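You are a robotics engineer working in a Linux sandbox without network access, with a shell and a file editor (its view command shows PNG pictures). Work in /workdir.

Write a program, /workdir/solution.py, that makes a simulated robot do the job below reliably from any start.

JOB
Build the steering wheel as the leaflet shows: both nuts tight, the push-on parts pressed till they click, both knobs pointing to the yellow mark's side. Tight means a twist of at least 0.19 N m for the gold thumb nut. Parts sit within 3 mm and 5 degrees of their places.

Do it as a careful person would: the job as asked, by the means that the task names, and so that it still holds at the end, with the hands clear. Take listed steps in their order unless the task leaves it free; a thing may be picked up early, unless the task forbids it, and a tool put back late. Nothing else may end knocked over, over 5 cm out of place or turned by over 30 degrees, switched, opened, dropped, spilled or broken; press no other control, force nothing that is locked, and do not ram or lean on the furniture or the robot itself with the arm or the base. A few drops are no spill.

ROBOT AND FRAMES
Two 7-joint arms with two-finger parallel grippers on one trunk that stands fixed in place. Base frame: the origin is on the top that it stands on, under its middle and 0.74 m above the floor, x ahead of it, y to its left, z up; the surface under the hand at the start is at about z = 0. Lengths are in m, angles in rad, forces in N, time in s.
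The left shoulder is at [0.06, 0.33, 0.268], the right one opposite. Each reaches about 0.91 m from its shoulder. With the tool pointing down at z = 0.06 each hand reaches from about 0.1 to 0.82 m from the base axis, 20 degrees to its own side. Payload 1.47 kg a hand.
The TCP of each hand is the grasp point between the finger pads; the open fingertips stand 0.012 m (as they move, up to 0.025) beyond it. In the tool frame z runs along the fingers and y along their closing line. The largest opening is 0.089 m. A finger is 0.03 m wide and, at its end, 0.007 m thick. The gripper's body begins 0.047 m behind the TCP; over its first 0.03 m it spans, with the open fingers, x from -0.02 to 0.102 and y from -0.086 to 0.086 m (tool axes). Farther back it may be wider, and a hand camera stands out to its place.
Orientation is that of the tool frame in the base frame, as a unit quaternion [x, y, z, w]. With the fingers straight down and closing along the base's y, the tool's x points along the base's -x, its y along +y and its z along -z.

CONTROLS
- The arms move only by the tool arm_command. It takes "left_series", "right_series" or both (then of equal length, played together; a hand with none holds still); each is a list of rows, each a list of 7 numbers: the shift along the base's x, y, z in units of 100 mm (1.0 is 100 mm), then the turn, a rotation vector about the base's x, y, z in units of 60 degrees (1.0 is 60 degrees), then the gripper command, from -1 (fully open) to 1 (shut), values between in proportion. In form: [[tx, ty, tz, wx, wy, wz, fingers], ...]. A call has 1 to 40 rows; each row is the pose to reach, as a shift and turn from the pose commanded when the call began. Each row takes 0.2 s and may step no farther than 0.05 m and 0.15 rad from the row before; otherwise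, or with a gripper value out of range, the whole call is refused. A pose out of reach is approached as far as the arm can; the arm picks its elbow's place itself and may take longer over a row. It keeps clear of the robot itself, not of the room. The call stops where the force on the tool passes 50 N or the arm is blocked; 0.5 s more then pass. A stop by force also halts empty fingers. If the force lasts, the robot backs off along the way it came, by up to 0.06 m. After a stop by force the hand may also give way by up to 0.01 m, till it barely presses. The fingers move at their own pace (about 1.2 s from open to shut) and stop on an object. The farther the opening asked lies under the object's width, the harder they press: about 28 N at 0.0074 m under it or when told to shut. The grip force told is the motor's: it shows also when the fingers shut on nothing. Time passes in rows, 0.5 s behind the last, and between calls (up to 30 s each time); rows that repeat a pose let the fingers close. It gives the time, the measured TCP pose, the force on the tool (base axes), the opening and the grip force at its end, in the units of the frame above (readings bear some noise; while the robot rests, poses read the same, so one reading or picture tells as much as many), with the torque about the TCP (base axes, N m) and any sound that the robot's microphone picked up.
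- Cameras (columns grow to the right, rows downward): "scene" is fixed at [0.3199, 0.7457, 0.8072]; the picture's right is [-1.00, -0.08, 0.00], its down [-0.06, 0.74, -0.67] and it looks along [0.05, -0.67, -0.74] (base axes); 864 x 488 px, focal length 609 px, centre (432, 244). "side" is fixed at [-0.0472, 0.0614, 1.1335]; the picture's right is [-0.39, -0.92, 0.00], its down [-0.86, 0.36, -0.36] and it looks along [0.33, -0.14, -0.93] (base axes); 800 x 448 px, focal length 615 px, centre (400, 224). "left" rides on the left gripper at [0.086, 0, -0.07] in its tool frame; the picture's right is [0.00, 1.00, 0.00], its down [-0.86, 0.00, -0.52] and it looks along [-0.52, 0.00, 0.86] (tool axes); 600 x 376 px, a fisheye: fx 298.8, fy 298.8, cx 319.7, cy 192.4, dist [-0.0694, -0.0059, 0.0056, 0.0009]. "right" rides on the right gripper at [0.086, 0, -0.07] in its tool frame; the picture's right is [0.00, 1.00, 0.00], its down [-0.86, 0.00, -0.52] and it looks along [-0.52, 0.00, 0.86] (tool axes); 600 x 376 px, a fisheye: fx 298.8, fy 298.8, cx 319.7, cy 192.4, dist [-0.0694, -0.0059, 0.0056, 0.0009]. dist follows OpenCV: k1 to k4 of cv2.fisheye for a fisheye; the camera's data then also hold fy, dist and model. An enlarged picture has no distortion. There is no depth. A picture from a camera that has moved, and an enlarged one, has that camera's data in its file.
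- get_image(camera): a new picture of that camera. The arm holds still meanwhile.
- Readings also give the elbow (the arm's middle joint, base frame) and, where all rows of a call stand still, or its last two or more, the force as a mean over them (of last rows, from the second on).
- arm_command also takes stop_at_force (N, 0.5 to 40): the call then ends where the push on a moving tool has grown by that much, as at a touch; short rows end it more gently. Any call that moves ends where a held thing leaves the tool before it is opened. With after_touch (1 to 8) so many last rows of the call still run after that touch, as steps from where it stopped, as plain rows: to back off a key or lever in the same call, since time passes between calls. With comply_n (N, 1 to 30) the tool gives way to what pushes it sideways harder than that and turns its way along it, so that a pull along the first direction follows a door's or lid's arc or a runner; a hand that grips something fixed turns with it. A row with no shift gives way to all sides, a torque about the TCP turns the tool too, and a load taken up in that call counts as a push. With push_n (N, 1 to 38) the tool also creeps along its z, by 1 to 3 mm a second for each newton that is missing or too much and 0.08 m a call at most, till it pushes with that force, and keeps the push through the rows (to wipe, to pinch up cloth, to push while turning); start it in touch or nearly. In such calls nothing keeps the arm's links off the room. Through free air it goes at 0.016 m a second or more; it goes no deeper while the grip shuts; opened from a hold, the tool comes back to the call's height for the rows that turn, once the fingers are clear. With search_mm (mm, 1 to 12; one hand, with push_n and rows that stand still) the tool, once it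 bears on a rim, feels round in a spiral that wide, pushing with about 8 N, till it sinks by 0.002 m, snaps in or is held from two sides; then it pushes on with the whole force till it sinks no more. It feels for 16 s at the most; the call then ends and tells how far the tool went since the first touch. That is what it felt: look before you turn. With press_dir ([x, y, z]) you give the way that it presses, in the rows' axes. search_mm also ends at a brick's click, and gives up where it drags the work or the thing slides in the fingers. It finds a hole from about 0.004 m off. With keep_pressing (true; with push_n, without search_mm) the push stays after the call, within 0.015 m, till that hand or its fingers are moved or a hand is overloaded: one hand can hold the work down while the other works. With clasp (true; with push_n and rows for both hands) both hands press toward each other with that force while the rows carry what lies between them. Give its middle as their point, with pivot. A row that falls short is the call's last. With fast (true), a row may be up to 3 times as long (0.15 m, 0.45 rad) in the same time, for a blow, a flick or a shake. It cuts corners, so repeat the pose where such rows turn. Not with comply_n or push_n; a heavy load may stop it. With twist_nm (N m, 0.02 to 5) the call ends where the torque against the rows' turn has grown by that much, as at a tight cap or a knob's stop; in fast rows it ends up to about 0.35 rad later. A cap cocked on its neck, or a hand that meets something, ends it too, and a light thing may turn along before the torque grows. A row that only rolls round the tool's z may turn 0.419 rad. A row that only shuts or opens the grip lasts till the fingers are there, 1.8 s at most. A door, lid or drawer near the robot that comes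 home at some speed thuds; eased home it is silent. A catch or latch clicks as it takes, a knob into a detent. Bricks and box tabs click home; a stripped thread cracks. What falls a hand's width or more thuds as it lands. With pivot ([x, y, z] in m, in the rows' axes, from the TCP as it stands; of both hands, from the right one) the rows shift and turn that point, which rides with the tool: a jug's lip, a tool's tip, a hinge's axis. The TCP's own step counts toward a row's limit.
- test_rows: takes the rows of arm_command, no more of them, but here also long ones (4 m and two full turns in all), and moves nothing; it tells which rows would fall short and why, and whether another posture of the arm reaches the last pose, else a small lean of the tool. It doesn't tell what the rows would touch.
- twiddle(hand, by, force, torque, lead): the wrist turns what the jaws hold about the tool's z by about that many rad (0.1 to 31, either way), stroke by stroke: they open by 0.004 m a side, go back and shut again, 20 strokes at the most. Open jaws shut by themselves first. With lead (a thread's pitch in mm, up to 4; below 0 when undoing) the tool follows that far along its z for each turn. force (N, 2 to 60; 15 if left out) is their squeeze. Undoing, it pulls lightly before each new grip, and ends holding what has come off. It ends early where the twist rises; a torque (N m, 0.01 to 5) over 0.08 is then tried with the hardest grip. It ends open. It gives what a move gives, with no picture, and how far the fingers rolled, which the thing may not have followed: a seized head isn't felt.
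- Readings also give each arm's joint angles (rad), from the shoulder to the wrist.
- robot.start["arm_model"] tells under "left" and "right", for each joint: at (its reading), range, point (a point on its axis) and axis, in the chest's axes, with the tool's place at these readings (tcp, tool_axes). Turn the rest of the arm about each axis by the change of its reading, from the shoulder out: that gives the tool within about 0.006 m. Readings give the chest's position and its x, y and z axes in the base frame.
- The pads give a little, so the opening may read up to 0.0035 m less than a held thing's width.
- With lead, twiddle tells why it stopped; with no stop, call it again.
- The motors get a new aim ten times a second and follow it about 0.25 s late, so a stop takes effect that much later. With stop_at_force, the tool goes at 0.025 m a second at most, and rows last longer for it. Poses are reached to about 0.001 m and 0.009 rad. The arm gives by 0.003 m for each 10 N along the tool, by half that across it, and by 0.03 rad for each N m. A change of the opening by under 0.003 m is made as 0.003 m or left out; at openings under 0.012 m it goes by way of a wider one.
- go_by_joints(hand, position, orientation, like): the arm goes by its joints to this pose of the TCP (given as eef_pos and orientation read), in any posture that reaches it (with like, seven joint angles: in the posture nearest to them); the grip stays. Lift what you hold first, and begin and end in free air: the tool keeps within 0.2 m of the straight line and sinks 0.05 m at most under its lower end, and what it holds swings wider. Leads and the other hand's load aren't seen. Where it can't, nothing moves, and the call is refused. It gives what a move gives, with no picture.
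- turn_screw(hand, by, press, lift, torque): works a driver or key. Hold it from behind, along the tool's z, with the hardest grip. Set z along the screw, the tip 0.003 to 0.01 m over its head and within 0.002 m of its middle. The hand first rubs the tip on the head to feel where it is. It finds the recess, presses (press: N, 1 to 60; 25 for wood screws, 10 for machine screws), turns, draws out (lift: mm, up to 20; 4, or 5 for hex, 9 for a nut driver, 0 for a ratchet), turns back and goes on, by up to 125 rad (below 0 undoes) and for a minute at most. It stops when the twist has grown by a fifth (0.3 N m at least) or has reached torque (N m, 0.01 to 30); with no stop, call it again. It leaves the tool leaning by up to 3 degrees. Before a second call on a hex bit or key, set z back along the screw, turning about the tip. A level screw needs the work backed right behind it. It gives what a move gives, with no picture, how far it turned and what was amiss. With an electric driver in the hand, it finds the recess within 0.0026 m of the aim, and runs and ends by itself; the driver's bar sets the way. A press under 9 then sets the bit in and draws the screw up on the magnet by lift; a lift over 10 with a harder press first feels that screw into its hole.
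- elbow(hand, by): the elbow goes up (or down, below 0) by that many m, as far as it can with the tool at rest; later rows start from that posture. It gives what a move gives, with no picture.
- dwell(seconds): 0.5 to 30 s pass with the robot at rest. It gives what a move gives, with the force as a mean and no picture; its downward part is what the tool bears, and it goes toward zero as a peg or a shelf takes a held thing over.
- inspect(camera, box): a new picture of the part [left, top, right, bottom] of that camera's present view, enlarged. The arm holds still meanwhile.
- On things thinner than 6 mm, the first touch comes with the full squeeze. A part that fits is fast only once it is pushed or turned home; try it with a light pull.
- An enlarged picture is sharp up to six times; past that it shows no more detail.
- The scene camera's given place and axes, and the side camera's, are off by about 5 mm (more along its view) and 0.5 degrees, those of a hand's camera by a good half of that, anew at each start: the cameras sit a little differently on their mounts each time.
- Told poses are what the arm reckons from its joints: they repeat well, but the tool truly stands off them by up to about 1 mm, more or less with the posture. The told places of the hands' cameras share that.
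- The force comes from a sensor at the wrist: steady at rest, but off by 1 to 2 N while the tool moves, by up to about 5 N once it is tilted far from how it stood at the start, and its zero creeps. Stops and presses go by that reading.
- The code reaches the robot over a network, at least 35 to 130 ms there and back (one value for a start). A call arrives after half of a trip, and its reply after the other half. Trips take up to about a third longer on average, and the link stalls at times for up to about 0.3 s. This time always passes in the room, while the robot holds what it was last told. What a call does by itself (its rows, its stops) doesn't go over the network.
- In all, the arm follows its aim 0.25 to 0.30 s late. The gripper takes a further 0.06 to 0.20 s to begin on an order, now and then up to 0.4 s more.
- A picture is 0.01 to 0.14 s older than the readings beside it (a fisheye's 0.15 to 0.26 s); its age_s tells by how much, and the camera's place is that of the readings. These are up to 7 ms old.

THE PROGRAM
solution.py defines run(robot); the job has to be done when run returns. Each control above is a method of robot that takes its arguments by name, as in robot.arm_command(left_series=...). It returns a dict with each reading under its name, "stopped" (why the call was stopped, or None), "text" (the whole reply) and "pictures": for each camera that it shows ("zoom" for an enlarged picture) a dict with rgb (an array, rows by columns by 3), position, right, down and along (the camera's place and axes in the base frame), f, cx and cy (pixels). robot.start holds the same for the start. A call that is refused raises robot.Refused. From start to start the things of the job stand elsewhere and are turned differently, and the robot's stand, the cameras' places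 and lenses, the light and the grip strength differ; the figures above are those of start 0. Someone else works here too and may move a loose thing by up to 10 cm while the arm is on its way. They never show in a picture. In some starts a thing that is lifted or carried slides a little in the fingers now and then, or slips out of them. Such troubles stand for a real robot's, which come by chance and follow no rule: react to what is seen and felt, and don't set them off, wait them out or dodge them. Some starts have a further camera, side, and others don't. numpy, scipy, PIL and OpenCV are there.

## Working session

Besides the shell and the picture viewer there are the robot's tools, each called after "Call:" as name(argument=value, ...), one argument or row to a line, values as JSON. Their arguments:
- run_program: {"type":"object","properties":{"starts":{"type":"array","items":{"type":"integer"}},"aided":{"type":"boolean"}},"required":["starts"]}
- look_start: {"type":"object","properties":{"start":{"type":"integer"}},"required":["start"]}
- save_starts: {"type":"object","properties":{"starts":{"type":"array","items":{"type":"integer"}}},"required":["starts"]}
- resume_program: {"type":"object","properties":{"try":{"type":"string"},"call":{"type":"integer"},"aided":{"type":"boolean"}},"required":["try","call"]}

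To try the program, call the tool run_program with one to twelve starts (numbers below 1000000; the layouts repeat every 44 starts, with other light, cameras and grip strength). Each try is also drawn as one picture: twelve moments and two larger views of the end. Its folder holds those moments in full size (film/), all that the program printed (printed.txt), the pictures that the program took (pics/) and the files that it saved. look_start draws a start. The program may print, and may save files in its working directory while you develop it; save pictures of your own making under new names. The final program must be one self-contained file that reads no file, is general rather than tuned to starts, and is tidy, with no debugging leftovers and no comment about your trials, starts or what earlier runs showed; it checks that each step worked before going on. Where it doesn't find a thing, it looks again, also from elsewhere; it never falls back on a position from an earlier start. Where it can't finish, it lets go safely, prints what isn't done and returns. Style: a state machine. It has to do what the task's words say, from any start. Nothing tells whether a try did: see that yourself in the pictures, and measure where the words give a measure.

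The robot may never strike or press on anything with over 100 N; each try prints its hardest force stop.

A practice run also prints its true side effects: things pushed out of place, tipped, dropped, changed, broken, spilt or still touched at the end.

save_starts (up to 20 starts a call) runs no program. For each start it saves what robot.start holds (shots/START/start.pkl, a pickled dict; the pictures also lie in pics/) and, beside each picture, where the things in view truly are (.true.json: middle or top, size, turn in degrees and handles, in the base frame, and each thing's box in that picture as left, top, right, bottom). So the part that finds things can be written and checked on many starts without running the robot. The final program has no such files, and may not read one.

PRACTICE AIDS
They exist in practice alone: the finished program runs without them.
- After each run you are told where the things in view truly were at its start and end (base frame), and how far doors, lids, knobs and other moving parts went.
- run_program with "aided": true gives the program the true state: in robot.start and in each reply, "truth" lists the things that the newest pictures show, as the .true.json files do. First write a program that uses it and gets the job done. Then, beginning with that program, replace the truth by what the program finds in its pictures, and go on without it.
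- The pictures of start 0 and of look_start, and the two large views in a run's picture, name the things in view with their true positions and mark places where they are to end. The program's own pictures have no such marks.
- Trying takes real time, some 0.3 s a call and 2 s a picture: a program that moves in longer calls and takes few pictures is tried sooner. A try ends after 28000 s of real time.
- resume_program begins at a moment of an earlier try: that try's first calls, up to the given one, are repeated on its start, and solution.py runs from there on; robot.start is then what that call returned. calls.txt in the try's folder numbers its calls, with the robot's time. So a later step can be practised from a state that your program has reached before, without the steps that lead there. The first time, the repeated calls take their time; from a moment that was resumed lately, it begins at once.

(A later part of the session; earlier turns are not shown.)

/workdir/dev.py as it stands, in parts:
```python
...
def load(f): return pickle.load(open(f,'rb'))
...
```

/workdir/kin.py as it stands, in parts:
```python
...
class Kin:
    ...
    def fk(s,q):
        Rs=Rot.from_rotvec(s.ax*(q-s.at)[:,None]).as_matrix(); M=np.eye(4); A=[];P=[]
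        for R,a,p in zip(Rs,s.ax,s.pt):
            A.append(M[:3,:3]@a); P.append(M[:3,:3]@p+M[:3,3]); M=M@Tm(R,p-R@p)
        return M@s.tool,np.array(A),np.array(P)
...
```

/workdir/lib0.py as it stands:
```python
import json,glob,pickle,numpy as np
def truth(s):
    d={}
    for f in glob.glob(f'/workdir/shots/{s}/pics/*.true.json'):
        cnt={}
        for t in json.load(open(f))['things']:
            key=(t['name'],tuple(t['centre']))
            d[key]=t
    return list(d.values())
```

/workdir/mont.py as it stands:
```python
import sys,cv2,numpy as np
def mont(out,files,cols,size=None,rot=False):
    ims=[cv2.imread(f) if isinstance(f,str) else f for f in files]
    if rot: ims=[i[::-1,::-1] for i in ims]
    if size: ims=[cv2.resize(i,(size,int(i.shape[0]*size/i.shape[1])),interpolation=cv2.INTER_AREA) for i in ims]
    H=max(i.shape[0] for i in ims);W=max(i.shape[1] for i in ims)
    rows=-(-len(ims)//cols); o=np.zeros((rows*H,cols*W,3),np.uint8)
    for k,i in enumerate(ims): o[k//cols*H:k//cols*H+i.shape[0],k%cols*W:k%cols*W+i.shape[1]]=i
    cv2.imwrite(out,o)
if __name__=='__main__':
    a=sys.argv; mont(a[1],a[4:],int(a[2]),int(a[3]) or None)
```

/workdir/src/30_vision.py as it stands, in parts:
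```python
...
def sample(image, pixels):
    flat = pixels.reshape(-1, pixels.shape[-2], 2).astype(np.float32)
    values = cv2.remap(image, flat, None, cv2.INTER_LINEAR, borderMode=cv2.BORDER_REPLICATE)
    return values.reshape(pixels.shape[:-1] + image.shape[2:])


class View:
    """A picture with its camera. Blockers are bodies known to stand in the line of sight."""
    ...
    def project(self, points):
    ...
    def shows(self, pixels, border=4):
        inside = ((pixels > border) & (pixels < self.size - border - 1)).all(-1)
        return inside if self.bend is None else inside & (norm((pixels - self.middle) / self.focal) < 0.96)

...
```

```bash
cd /workdir && grep -v '^   ' runs/021_start33/log.txt | sed -n '/t=94/,/t=112/p;/t=143/,/t=152/p' | sed 's/\[ */[/g; s/  */ /g; s/q7 [-0-9.]*//' | cut -c1-330; grep -h 'touch t=97.4' runs/021_start33/log.txt | cut -c150-; python - <<'E'
import pickle,numpy as np
np.set_printoptions(suppress=True,precision=4,linewidth=200)
from scipy.spatial.transform import Rotation as Rot
exec(open('kin.py').read())
st=pickle.load(open('shots/0/start.pkl','rb')); K=Kin(st,'right')
print(list(st.keys())); print(st['text'][-700:])
for q in([0,0,0,0,0,0,0],[0,0,0,1.8,0,1.34,0]):
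    M,A,P=K.fk(np.array(q,float)); print(np.c_[A,P],M[:3,3],M[:3,2])
E
sed -n 1,12p runs/021_start33/calls.txt | cut -c1-200
```

```text
move t=94.8 l [0.3923, 0.0797, 0.0997] [0. 0.2 179.9] e [-0. -0.3 -0.3] F [0.3, -0.3, 0.0] M [0.05, 0.04, 0.03] gap 0.058 27.6 
touch t=97.4 l [0.3917, 0.0796, 0.0945] [0. 0.2 179.9] e [-0.6 -0.4 10.5] F [0.0, -0.3, -0.2] M [0.05, 0.03, 0.02] gap 0.058 27.4  stopped in row 5 (left hand): the force on the tool changed by as much as was asked; the commanded pose now lies on the row's line, as far along as the tool got
push8 t=104.2 l [0.391, 0.0812, 0.0871] [0.2 0.9 179.1] e [-0.7 1.6 -7.4] F [-0.5, -0.8, 1.0] M [0.03, 0.03, 0.03] gap 0.058 27.8  the left tool went since the first touch: [-0.0008, 0.0013, 0.0003] stopped in row 2 (left hand): it sank and bears again, or is held from two sides; the commanded pose is now the measured one
push15 t=105.4 l [0.3918, 0.0808, 0.0867] [0.2 0.7 179.1] e [0.8 -0.4 -0.4] F [-5.8, 2.1, 15.3] M [0.17, 0.2, 0.08] gap 0.058 27.1 
push22 t=106.5 l [0.3913, 0.0805, 0.0857] [0.2 0.5 179.1] e [-0.5 -0.3 -1. ] F [-8.2, 3.3, 20.1] M [0.33, 0.24, 0.1] gap 0.058 27.7  heard: snap
grip t=109.3 l [0.3912, 0.0806, 0.0856] [0.2 0.5 179.1] e [-0.1 0.1 -0.1] F [0.0, -0.3, 0.2] M [0.04, 0.0, 0.02] gap 0.0667 0.0 
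move t=110.3 l [0.3903, 0.0815, 0.1368] [-0.2 1.1 179.1] e [-1. 1. -8.9] F [-0.3, -0.2, 0.0] M [0.04, -0.03, 0.02] gap 0.0667 0.1 
===== grip
gj t=116.9 l [0.4367, 0.5135, 0.1698] [0. -0.2 -7.1] e [-0.3 0.5 -0.2] F [0.1, -0.4, 0.1] M [0.05, 0.03, 0.02] gap 0.045 0.0 
touch t=121.0 l [0.4373, 0.5132, 0.0279] [-0.1 0. -6.8] e [0.3 0.2 -0.5] F [0.2, -0.3, 0.6] M [0.04, 0.03, 0.01] gap 0.045 0.1 
grip t=122.4 l [0.4371, 0.5132, 0.028] [-0.1 0. -6.8] e [0.1 0.2 -0.4] F [0.2, -0.3, 0.4] M [0.04, 0.03, 0.01] gap 0.0279 27.9 
carry t=126.2 l [0.4267, 0.4535, 0.0587] [0.3 0.1 -93.6] e [0.4 -0.2 0.3] F [0.1, 0.0, -0.1] M [0.01, 0.02, 0.02] gap 0.0279 28.2 
carry t=129.0 l [0.4156, 0.3941, 0.0586] [-0. 0.4 -180. ] e [-0.1 -0.2 0.2] F [0.4, 0.0, -0.2] M [0.0, 0.06, 0.0] gap 0.0279 27.7 
carry t=132.2 l [0.3799, 0.1968, 0.1239] [-0. 0.4 -179.8] e [-0.4 -0.7 0.5] F [0.5, -0.2, -0.6] M [0.04, 0.08, 0.01] gap 0.0279 28.0 
move t=133.2 l [0.38, 0.1972, 0.0881] [-0.2 0.4 -179.9] e [-0.3 -0.3 -0.3] F [0.4, -0.4, -0.4] M [0.06, 0.07, 0.01] gap 0.0285 28.0 
touch t=135.9 l [0.3803, 0.1974, 0.0809] [-0.2 0.4 -179.8] e [0. -0.1 8.5] F [0.1, -0.2, -0.1] M [0.03, 0.02, 0.01] gap 0.0288 28.4  stopped in row 5 (left hand): the force on the tool changed by as much as was asked; the commanded pose now lies on the row's line, as far along as the tool got
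push8 t=143.0 l [0.381, 0.1968, 0.0757] [-0.4 -0.5 178.9] e [0.7 -0.6 -5.2] F [0.2, 0.8, 0.7] M [0.03, 0.05, 0.02] gap 0.0288 28.4  the left tool went since the first touch: [0.0003, -0.0008, 0.0002] stopped in row 2 (left hand): it sank and bears again, or is held from two sides; the commanded pose is now the measured one
push8 t=143.0 l [0.381, 0.1968, 0.0757] [-0.4 -0.5 178.9] e [0.7 -0.6 -5.2] F [0.2, 0.8, 0.7] M [0.03, 0.05, 0.02] gap 0.0288 28.4  the left tool went since the first touch: [0.0003, -0.0008, 0.0002] stopped in row 2 (left hand): it sank and bears again, or is held from two sides; the commanded pose is now the measured one
push15 t=144.2 l [0.3814, 0.1967, 0.0754] [-0.2 -0.7 178.9] e [0.4 -0.1 -0.3] F [-6.7, 3.2, 16.8] M [0.02, 0.22, 0.01] gap 0.0288 28.0 
push15 t=144.2 l [0.3814, 0.1967, 0.0754] [-0.2 -0.7 178.9] e [0.4 -0.1 -0.3] F [-6.7, 3.2, 16.8] M [0.02, 0.22, 0.01] gap 0.0288 28.0 
push22 t=145.4 l [0.3815, 0.1967, 0.0753] [0. -0.7 178.9] e [0.1 0. -0.1] F [-9.2, 3.9, 22.5] M [0.09, 0.31, 0.02] gap 0.0288 27.3 
push22 t=145.4 l [0.3815, 0.1967, 0.0753] [0. -0.7 178.9] e [0.1 0. -0.1] F [-9.2, 3.9, 22.5] M [0.09, 0.31, 0.02] gap 0.0288 27.3 
push30 t=146.6 l [0.3816, 0.1971, 0.0742] [0.2 -0.7 178.7] e [0.1 0.4 -1.1] F [-12.1, 6.3, 28.9] M [0.09, 0.37, 0.0] gap 0.0288 28.0  heard: snap
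push30 t=146.6 l [0.3816, 0.1971, 0.0742] [0.2 -0.7 178.7] e [0.1 0.4 -1.1] F [-12.1, 6.3, 28.9] M [0.09, 0.37, 0.0] gap 0.0288 28.0  heard: snap
grip t=149.5 l [0.3811, 0.1973, 0.0742] [0. -0.7 178.9] e [-0.5 0.2 0. ] F [-0.1, -0.4, -0.1] M [0.06, 0.0, 0.01] gap 0.0381 0.0 
grip t=149.5 l [0.3811, 0.1973, 0.0742] [0. -0.7 178.9] e [-0.5 0.2 0. ] F [-0.1, -0.4, -0.1] M [0.06, 0.0, 0.01] gap 0.0381 0.0 
move t=150.7 l [0.3809, 0.1964, 0.1242] [-0.5 -0.7 178.9] e [-0.7 -0.7 -10. ] F [0.0, 0.1, 0.3] M [-0.03, 0.03, -0.01] gap 0.0381 0.1 
move t=150.7 l [0.3809, 0.1964, 0.1242] [-0.5 -0.7 178.9] e [-0.7 -0.7 -10. ] F [0.0, 0.1, 0.3] M [-0.03, 0.03, -0.01] gap 0.0381 0.1 
park t=155.6 l [0.32, 0.3302, 0.3603] [0.1 0. -59.7] e [0. 0.2 0.3] F [0.0, -0.4, 0.2] M [0.05, 0.0, 0.0] gap 0.0381 0.1 
park t=155.6 l [0.32, 0.3302, 0.3603] [0.1 0. -59.7] e [0. 0.2 0.3] F [0.0, -0.4, 0.2] M [0.05, 0.0, 0.0] gap 0.0381 0.1 
===== face
===== face
gj t=161.4 r [0.3181, -0.2778, 0.17] [-0.3 -0.1 -114.9] e [0. 0.3 0. ] F [0.0, -0.1, 0.5] M [0.02, 0.0, 0.0] gap 0.0397 0.1 
gj t=161.4 r [0.3181, -0.2778, 0.17] [-0.3 -0.1 -114.9] e [0. 0.3 0. ] F [0.0, -0.1, 0.5] M [0.02, 0.0, 0.0] gap 0.0397 0.1 
touch t=165.5 r [0.3185, -0.2782, 0.0279] [-0. -0. -115.] e [0.4 -0.1 0. ] F [-0.1, -0.1, 0.6] M [0.02, 0.0, 0.0] gap 0.0397 0.0 
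touch t=165.5 r [0.3185, -0.2782, 0.0279] [-0. -0. -115.] e [0.4 -0.1 0. ] F [-0.1, -0.1, 0.6] M [0.02, 0.0, 0.0] gap 0.0397 0.0 
grip t=166.9 r [0.3184, -0.2782, 0.0281] [-0. -0. -115.] e [0.3 -0.1 0.2] F [-0.1, 0.1, 0.4] M [0.05, 0.02, 0.02] gap 0.026 27.9 
grip t=166.9 r [0.3184, -0.2782, 0.0281] [-0. -0. -115.] e [0.3 -0.1 0.2] F [-0.1, 0.1, 0.4] M [0.05, 0.02, 0.02] gap 0.026 27.9 
carry t=172.3 r [0.3466, 0.0805, 0.1226] [-0. 0.1 -90. ] e [-0.7 0.5 -0.3] F [-0.3, 0.2, -0.7] M [-0.03, 0.0, 0.0] gap 0.026 28.2 
carry t=172.3 r [0.3466, 0.0805, 0.1226] [-0. 0.1 -90. ] e [-0.7 0.5 -0.3] F [-0.3, 0.2, -0.7] M [-0.03, 0.0, 0.0] gap 0.026 28.2 
move t=173.2 r [0.3472, 0.0805, 0.1073] [-0. 0.1 -90. ] e [-0.1 0.5 -0.6] F [-0.1, 0.0, -0.6] M [0.0, 0.03, 0.0] gap 0.026 28.3 
move t=173.2 r [0.3472, 0.0805, 0.1073] [-0. 0.1 -90. ] e [-0.1 0.5 -0.6] F [-0.1, 0.0, -0.6] M [0.0, 0.03, 0.0] gap 0.026 28.3 
touch t=175.8 r [0.347, 0.0802, 0.1025] [-0.1 0.1 -90. ] e [-0.3 0.2 10.6] F [0.0, 0.1, -0.6] M [-0.02, 0.04, -0.01] gap 0.026 27.7  stopped in row 5 (right hand): the force on the tool changed by as much as was asked; the commanded pose now lies on the row's line, as far along as the tool got
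touch t=175.8 r [0.347, 0.0802, 0.1025] [-0.1 0.1 -90. ] e [-0.3 0.2 10.6] F [0.0, 0.1, -0.6] M [-0.02, 0.04, -0.01] gap 0.026 27.7  stopped in row 5 (right hand): the force on the tool changed by as much as was asked; the commanded pose now lies on the row's line, as far along as the tool got
push5 t=189.0 r [0.3442, 0.0795, 0.0942] [-0.8 -0.6 -89.7] e [-2.8 -0.7 -8.3] F [0.3, -0.1, 1.7] M [0.05, 0.04, -0.09] gap 0.026 28.0  the right tool went since the first touch: [-0.003, -0.0012, -0.0073] stopped in row 2 (right hand): it sank and bears again, or is held from two sides; the commanded pose is now the measured one
push5 t=189.0 r [0.3442, 0.0795, 0.0942] [-0.8 -0.6 -89.7] e [-2.8 -0.7 -8.3] F [0.3, -0.1, 1.7] M [0.05, 0.04, -0.09] gap 0.026 28.0  the right tool went since the first touch: [-0.003, -0.0012, -0.0073] stopped in row 2 (right hand): it sank and bears again, or is held from two sides; the commanded pose is now the measured one
grip t=190.2 r [0.3442, 0.0795, 0.0941] [-0.9 -0.8 -89.6] e [0. 0. -0.1] F [0.2, 0.2, 0.7] M [-0.03, 0.04, 0.0] gap 0.0353 0.1 
grip t=190.2 r [0.3442, 0.0795, 0.0941] [-0.9 -0.8 -89.6] e [0. 0. -0.1] F [0.2, 0.2, 0.7] M [-0.03, 0.04, 0.0] gap 0.0353 0.1 
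move t=191.2 r [0.3443, 0.0789, 0.1542] [-0.8 -0.6 -89.6] e [0.1 -0.6 0. ] F [-0.1, -0.2, 0.4] M [0.03, -0.01, -0.01] gap 0.0353 0.0 
move t=191.2 r [0.3443, 0.0789, 0.1542] [-0.8 -0.6 -89.6] e [0.1 -0.6 0. ] F [-0.1, -0.2, 0.4] M [0.03, -0.01, -0.01] gap 0.0353 0.0 
ed in row 5 (left hand): the force on the tool changed by as much as was asked; the commanded pose now lies on the row's line, as far along as the tool got
['stopped', 'text', 'clock', 'left_eef_pos', 'left_orientation', 'left_force', 'left_moment', 'left_finger_gap', 'left_gripper_force', 'left_joint angles', 'left_elbow', 'right_eef_pos', 'right_orientation', 'right_force', 'right_moment', 'right_finger_gap', 'right_gripper_force', 'right_joint angles', 'right_elbow', 'chest position', 'chest axes', 'pictures', 'arm_model']
eef_pos: [0.3774, 0.1049, 0.3748]
left_orientation: [0.0, 1.0, 0.0, 0.0]
left_force: [0.0, 0.0, 0.0]
left_moment: [0.0, 0.0, 0.0]
left_finger_gap: 0.0888
left_gripper_force: 0.0
left_joint angles: [0.859, -0.295, -0.199, 1.915, -0.058, 1.517, -2.47]
left_elbow: [0.044, 0.364, 0.563]
right_eef_pos: [0.3929, -0.2448, 0.2969]
right_orientation: [0.001, 1.0, -0.002, 0.001]
right_force: [0.0, 0.0, 0.0]
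right_moment: [0.0, 0.0, 0.0]
right_finger_gap: 0.0888
right_gripper_force: 0.0
right_joint angles: [1.306, -0.721, -0.775, 2.255, -0.489, 1.463, -2.412]
right_elbow: [0.052, -0.4991, 0.513]
chest position: [-0.0001, 0.0, 0.268]
chest axes: [[1.0, -0.0004, 0.0], [0.0004, 1.0, 0.0], [0.0, 0.0, 1.0]]
[[ 0.      0.      1.      0.0598 -0.33    0.268 ]
 [ 0.0004  1.      0.      0.0598 -0.33    0.268 ]
 [-0.      0.      1.      0.0598 -0.33    0.561 ]
 [ 0.0003  1.     -0.      0.1123 -0.33    0.561 ]
 [-0.      0.      1.      0.0347 -0.33    0.9035]
 [ 0.0004  1.      0.      0.0347 -0.33    0.9035]
 [-0.     -0.      1.     -0.0412 -0.33    1.0005]] [-0.0412 -0.33    1.1502] [-0.0006  0.0007  1.    ]
[[ 0.      0.      1.      0.0598 -0.33    0.268 ]
 [ 0.0004  1.      0.      0.0598 -0.33    0.268 ]
 [-0.      0.      1.      0.0598 -0.33    0.561 ]
 [ 0.0003  1.     -0.      0.1123 -0.33    0.561 ]
 [ 0.9739 -0.0003 -0.2272  0.4634 -0.3302  0.5587]
 [ 0.0004  1.     -0.0001  0.4634 -0.3302  0.5587]
 [ 0.0016 -0.0001 -1.      0.5396 -0.3302  0.4618]] [ 0.5398 -0.3303  0.3121] [ 0.0022  0.0006 -1.    ]
1 2.1 s go_by_joints
2 7.9 s go_by_joints
3 8.0 s get_image
4 8.8 s arm_command
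5 8.9 s get_image
6 9.7 s arm_command
7 9.8 s get_image
8 10.6 s arm_command
9 10.7 s get_image
10 11.5 s arm_command
11 13.3 s arm_command
12 14.9 s go_by_joints
```

```bash
cd /workdir && python - <<'E'
from dev import *
ims=[]
for f in ['runs/019_start3/s0left.pkl','runs/019_start9/s2right.pkl','runs/019_start7/s0left.pkl']:
    v=View(load(f)); x,y=np.meshgrid(np.arange(-.1,.3,.001),np.arange(.45,-.45,-.001)); P=np.stack([x,y,0*x],-1)
    im=(255*(sample(v.rgb,v.project(P))[...,::-1]/255)**.6).astype(np.uint8)*v.shows(v.project(P))[...,None].astype(np.uint8)
    for gx in np.arange(-.1,.3,.05):
        for gy in np.arange(-.45,.46,.05): cv2.circle(im,(int((gx+.1)*1000),int((.45-gy)*1000)),2,(0,0,255) if abs(gx)<1e-6 or abs(gy)<1e-6 else (255,0,0),-1)
    ims.append(im)
a=np.hstack(ims)
L=[]
for s in (0,5,7,9,12,20):
    st=load(f'shots/{s}/start.pkl')
    for c in('scene','side'):
        if c in st['pictures']:
            v=View(st['pictures'][c]); u=v.project(np.array([0.03,0,0.05]))
            if v.shows(u) and len(L)<6:
                im=v.rgb[...,::-1].astype(np.uint8).copy()
                for z in(0,.05,.1,.15):
                    for x in(0,.05,.1): cv2.circle(im,tuple(int(k) for k in v.project(np.array([x,0,z]))),1,(0,0,255),-1)
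                L.append(cv2.resize(cv2.getRectSubPix(im,(180,180),(float(u[0]),float(u[1]))),(300,300)))
mont('v/b.png',L,2); b=cv2.imread('v/b.png'); b=cv2.copyMakeBorder(b,0,900-b.shape[0],0,0,0); cv2.imwrite('v/a.png',np.hstack([a,b]))
E
```

```text
(no output)
```

View /workdir/v/a.png

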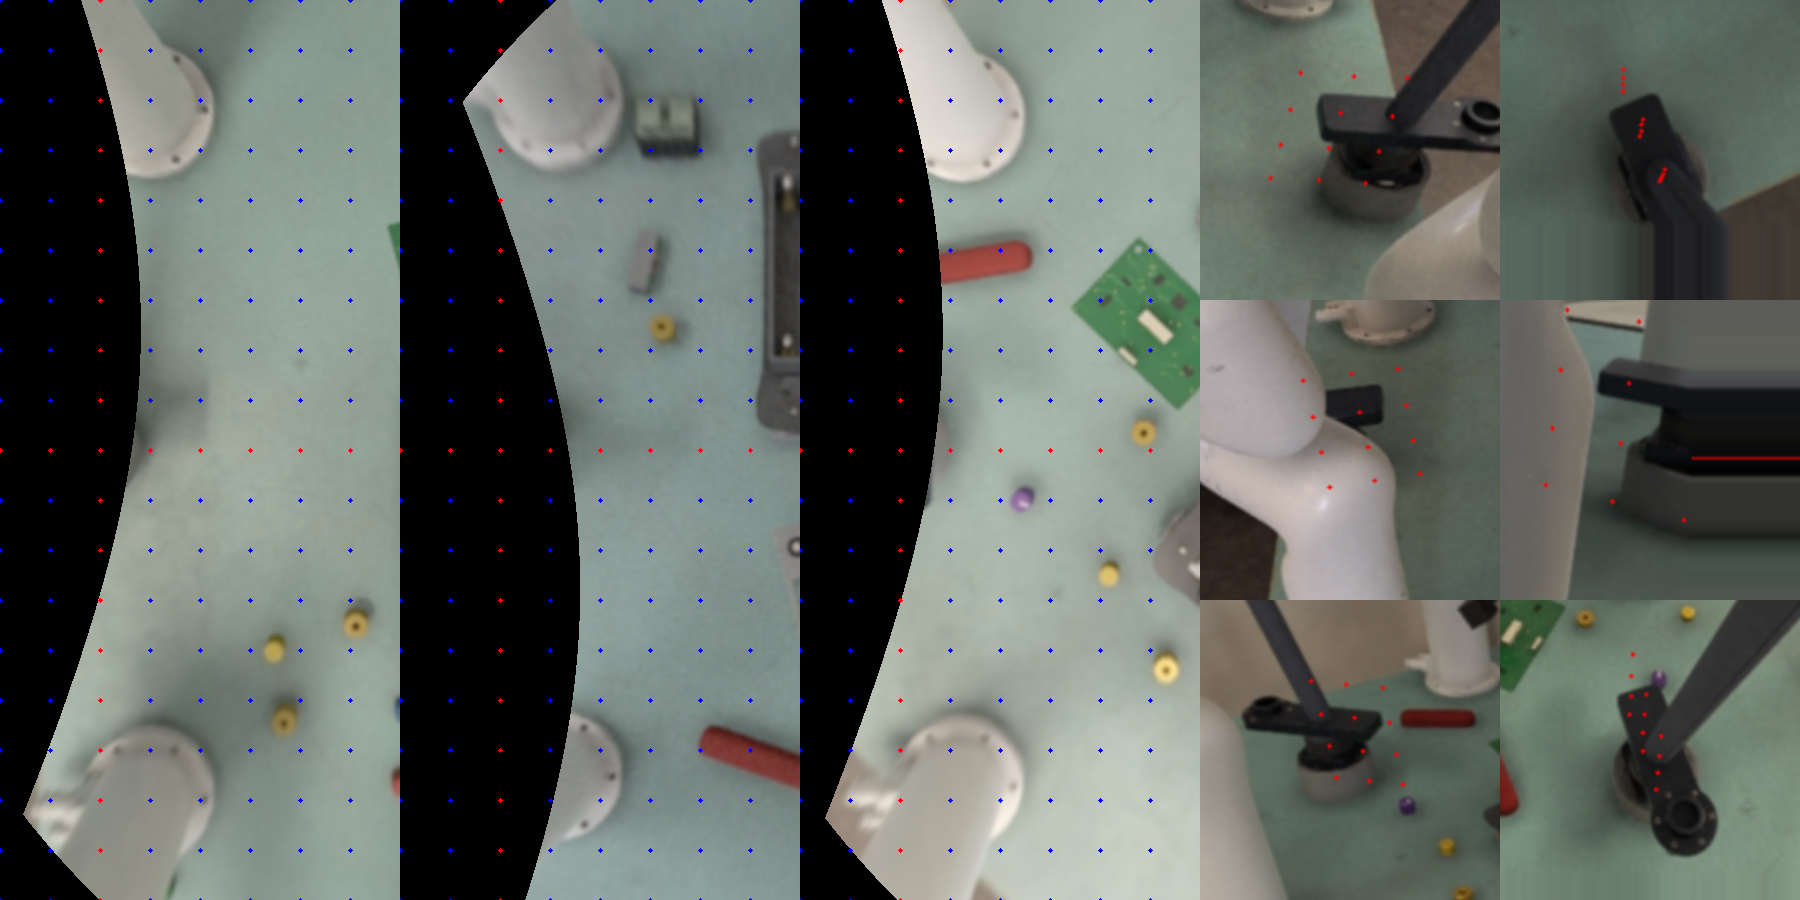

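```bash
cd /workdir && ls && cat src/10_geometry.py src/20_models.py
```

```text
ba.py
base.py
c_fing.py
c_parts.py
c_parts2.py
c_wheel.py
c_z.py
delta_l.pkl
delta_r.pkl
dev.py
kin.py
leaf.py
lib0.py
m_col.py
m_face.py
m_grip.py
m_small.py
m_wheel.py
mk.sh
mont.py
pics
rect.py
runs
shots
solution.py
src
start0
v
wheel_fit.pkl
"""Builds the steering wheel of the leaflet with two arms, their hand cameras and their sense of touch.

The job is a state machine (class Job). For each part, in the leaflet's order, it finds the part, plans a grasp,
picks it, carries it over its place, lines it up by sight, sets it in by touch, fastens it and checks the result.
Lengths are in m and angles in rad; the tables of shapes are in mm. A pose is a 4 x 4 matrix in the base frame.
"""
import itertools
from dataclasses import dataclass, field, replace

import cv2
import numpy as np
from scipy.spatial.transform import Rotation

MM = 0.001
DEG = np.pi / 180
X, Y, Z = np.eye(3)
DOWN = np.diag([-1.0, 1.0, -1.0])


# ---------------------------------------------------------------- geometry

def rot(vector):
    return cv2.Rodrigues(np.array(vector, float))[0]


def rotvec(matrix):
    return Rotation.from_matrix(matrix).as_rotvec()


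def make_pose(place=(0, 0, 0), axes=np.eye(3)):
    pose = np.eye(4)
    pose[:3, :3], pose[:3, 3] = axes, place
    return pose


def moved(pose, shift=(0, 0, 0), turn=(0, 0, 0)):
    """The pose shifted along the base axes and turned about its own origin."""
    return make_pose(pose[:3, 3] + shift, rot(turn) @ pose[:3, :3])


def at_height(pose, z):
    return moved(pose, Z * (z - pose[2, 3]))


def apply(pose, points):
    return np.asarray(points, float) @ pose[:3, :3].T + pose[:3, 3]


def inverse(pose):
    return make_pose(-pose[:3, 3] @ pose[:3, :3], pose[:3, :3].T)


def between(first, last, share):
    return moved(first, share * (last - first)[:3, 3], share * rotvec(last[:3, :3] @ first[:3, :3].T))


def tool_axes(yaw, lean=0.0):
    """The tool pointing down, leaning about its closing line (above 0 the camera rises), then turned by yaw."""
    return rot(Z * yaw) @ rot(Y * lean) @ DOWN


def tool_angles(pose):
    yaw = np.arctan2(-pose[0, 1], pose[1, 1])
    along = rot(Z * -yaw) @ pose[:3, 2]
    return yaw, np.arctan2(-along[0], -along[2])


def heading(vector):
    return np.arctan2(vector[1], vector[0])


def wrap(angle, period=2 * np.pi):
    return (angle + period / 2) % period - period / 2


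def norm(vectors):
    return np.linalg.norm(vectors, axis=-1)


def apart(first, second):
    """The level distance between two poses."""
    return norm((first - second)[:2, 3])


# ---------------------------------------------------------------- shapes

class Solid:
    """A convex piece of a model, given by its corners in mm. With a look, its outline is sought in pictures;
    with a facing it is a flat mark, seen from above (1) or from below (-1) only."""

    def __init__(self, look, corners, radius=0.0, facing=0, weight=1.0):
        self.look, self.facing, self.weight, self.radius = look, facing, weight, radius * MM
        self.corners = np.unique(np.round(corners, 3), axis=0) * MM
        low, high = self.corners.min(0), self.corners.max(0)
        self.centre, self.half = (low + high) / 2, (high - low) / 2


def ring(x, y, length, width, z, radius):
    arc = np.linspace(0, np.pi / 2, 9 if radius > 3 else 4)
    quarter = np.c_[length / 2 + radius * (np.cos(arc) - 1), width / 2 + radius * (np.sin(arc) - 1)]
    flat = np.vstack([quarter * signs for signs in itertools.product((1, -1), repeat=2)]) + (x, y)
    return np.c_[flat, np.full(len(flat), z)]


def block(look, x, y, length, width, foot, top, radius=0.0, bevel=0.0, **more):
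    rings = [ring(x, y, length, width, foot, radius), ring(x, y, length, width, top - bevel, radius),
             ring(x, y, length - 2 * bevel, width - 2 * bevel, top, max(radius - bevel, 0))]
    return Solid(look, np.vstack(rings), radius, **more)


def drum(look, x, y, radius, foot, top, **more):
    return block(look, x, y, 2 * radius, 2 * radius, foot, top, radius, **more)


def mark(look, x, y, length, width, z, radius=0.0, facing=1, **more):
    return block(look, x, y, length, width, z, z, radius, facing=facing, **more)


def spot(look, x, y, radius, z, **more):
    return mark(look, x, y, 2 * radius, 2 * radius, z, radius, **more)


class Model:
    def __init__(self, *solids):
        self.solids = solids
        self.centres = np.array([solid.centre for solid in solids])
        self.halves = np.array([solid.half for solid in solids])
        self.radii = np.array([solid.radius for solid in solids])
        self.corners = np.vstack([solid.corners for solid in solids])
        self.span = norm(self.corners[:, :2]).max()


@dataclass(frozen=True)
class Body:
    """A model at a pose."""
    model: Model
    pose: np.ndarray

    def at(self, pose):
        return replace(self, pose=pose)

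    def distance(self, points):
        """The signed distance from each point to the nearest solid."""
        model = self.model
        outside = abs(apply(inverse(self.pose), points)[..., None, :] - model.centres) - model.halves
        x, y = outside[..., 0] + model.radii, outside[..., 1] + model.radii
        level = np.hypot(np.maximum(x, 0), np.maximum(y, 0)) + np.minimum(np.maximum(x, y), 0) - model.radii
        z = outside[..., 2]
        return (np.hypot(np.maximum(level, 0), np.maximum(z, 0)) + np.minimum(np.maximum(level, z), 0)).min(-1)

    def cuts(self, eye, points):
        """For each point and solid, whether the line of sight passes through the solid's box."""
        local = inverse(self.pose)
        start = apply(local, eye)
        rays = (apply(local, points) - start)[:, None] + 1e-12
        halves = self.model.halves - 0.4 * MM - 0.1 * np.outer(self.model.radii, (1, 1, 0))
        middle, half = (self.model.centres - start) / rays, halves / abs(rays)
        enter, leave = (middle - half).max(-1), (middle + half).min(-1)
        return (enter < leave) & (enter < 1) & (enter > 0)
```

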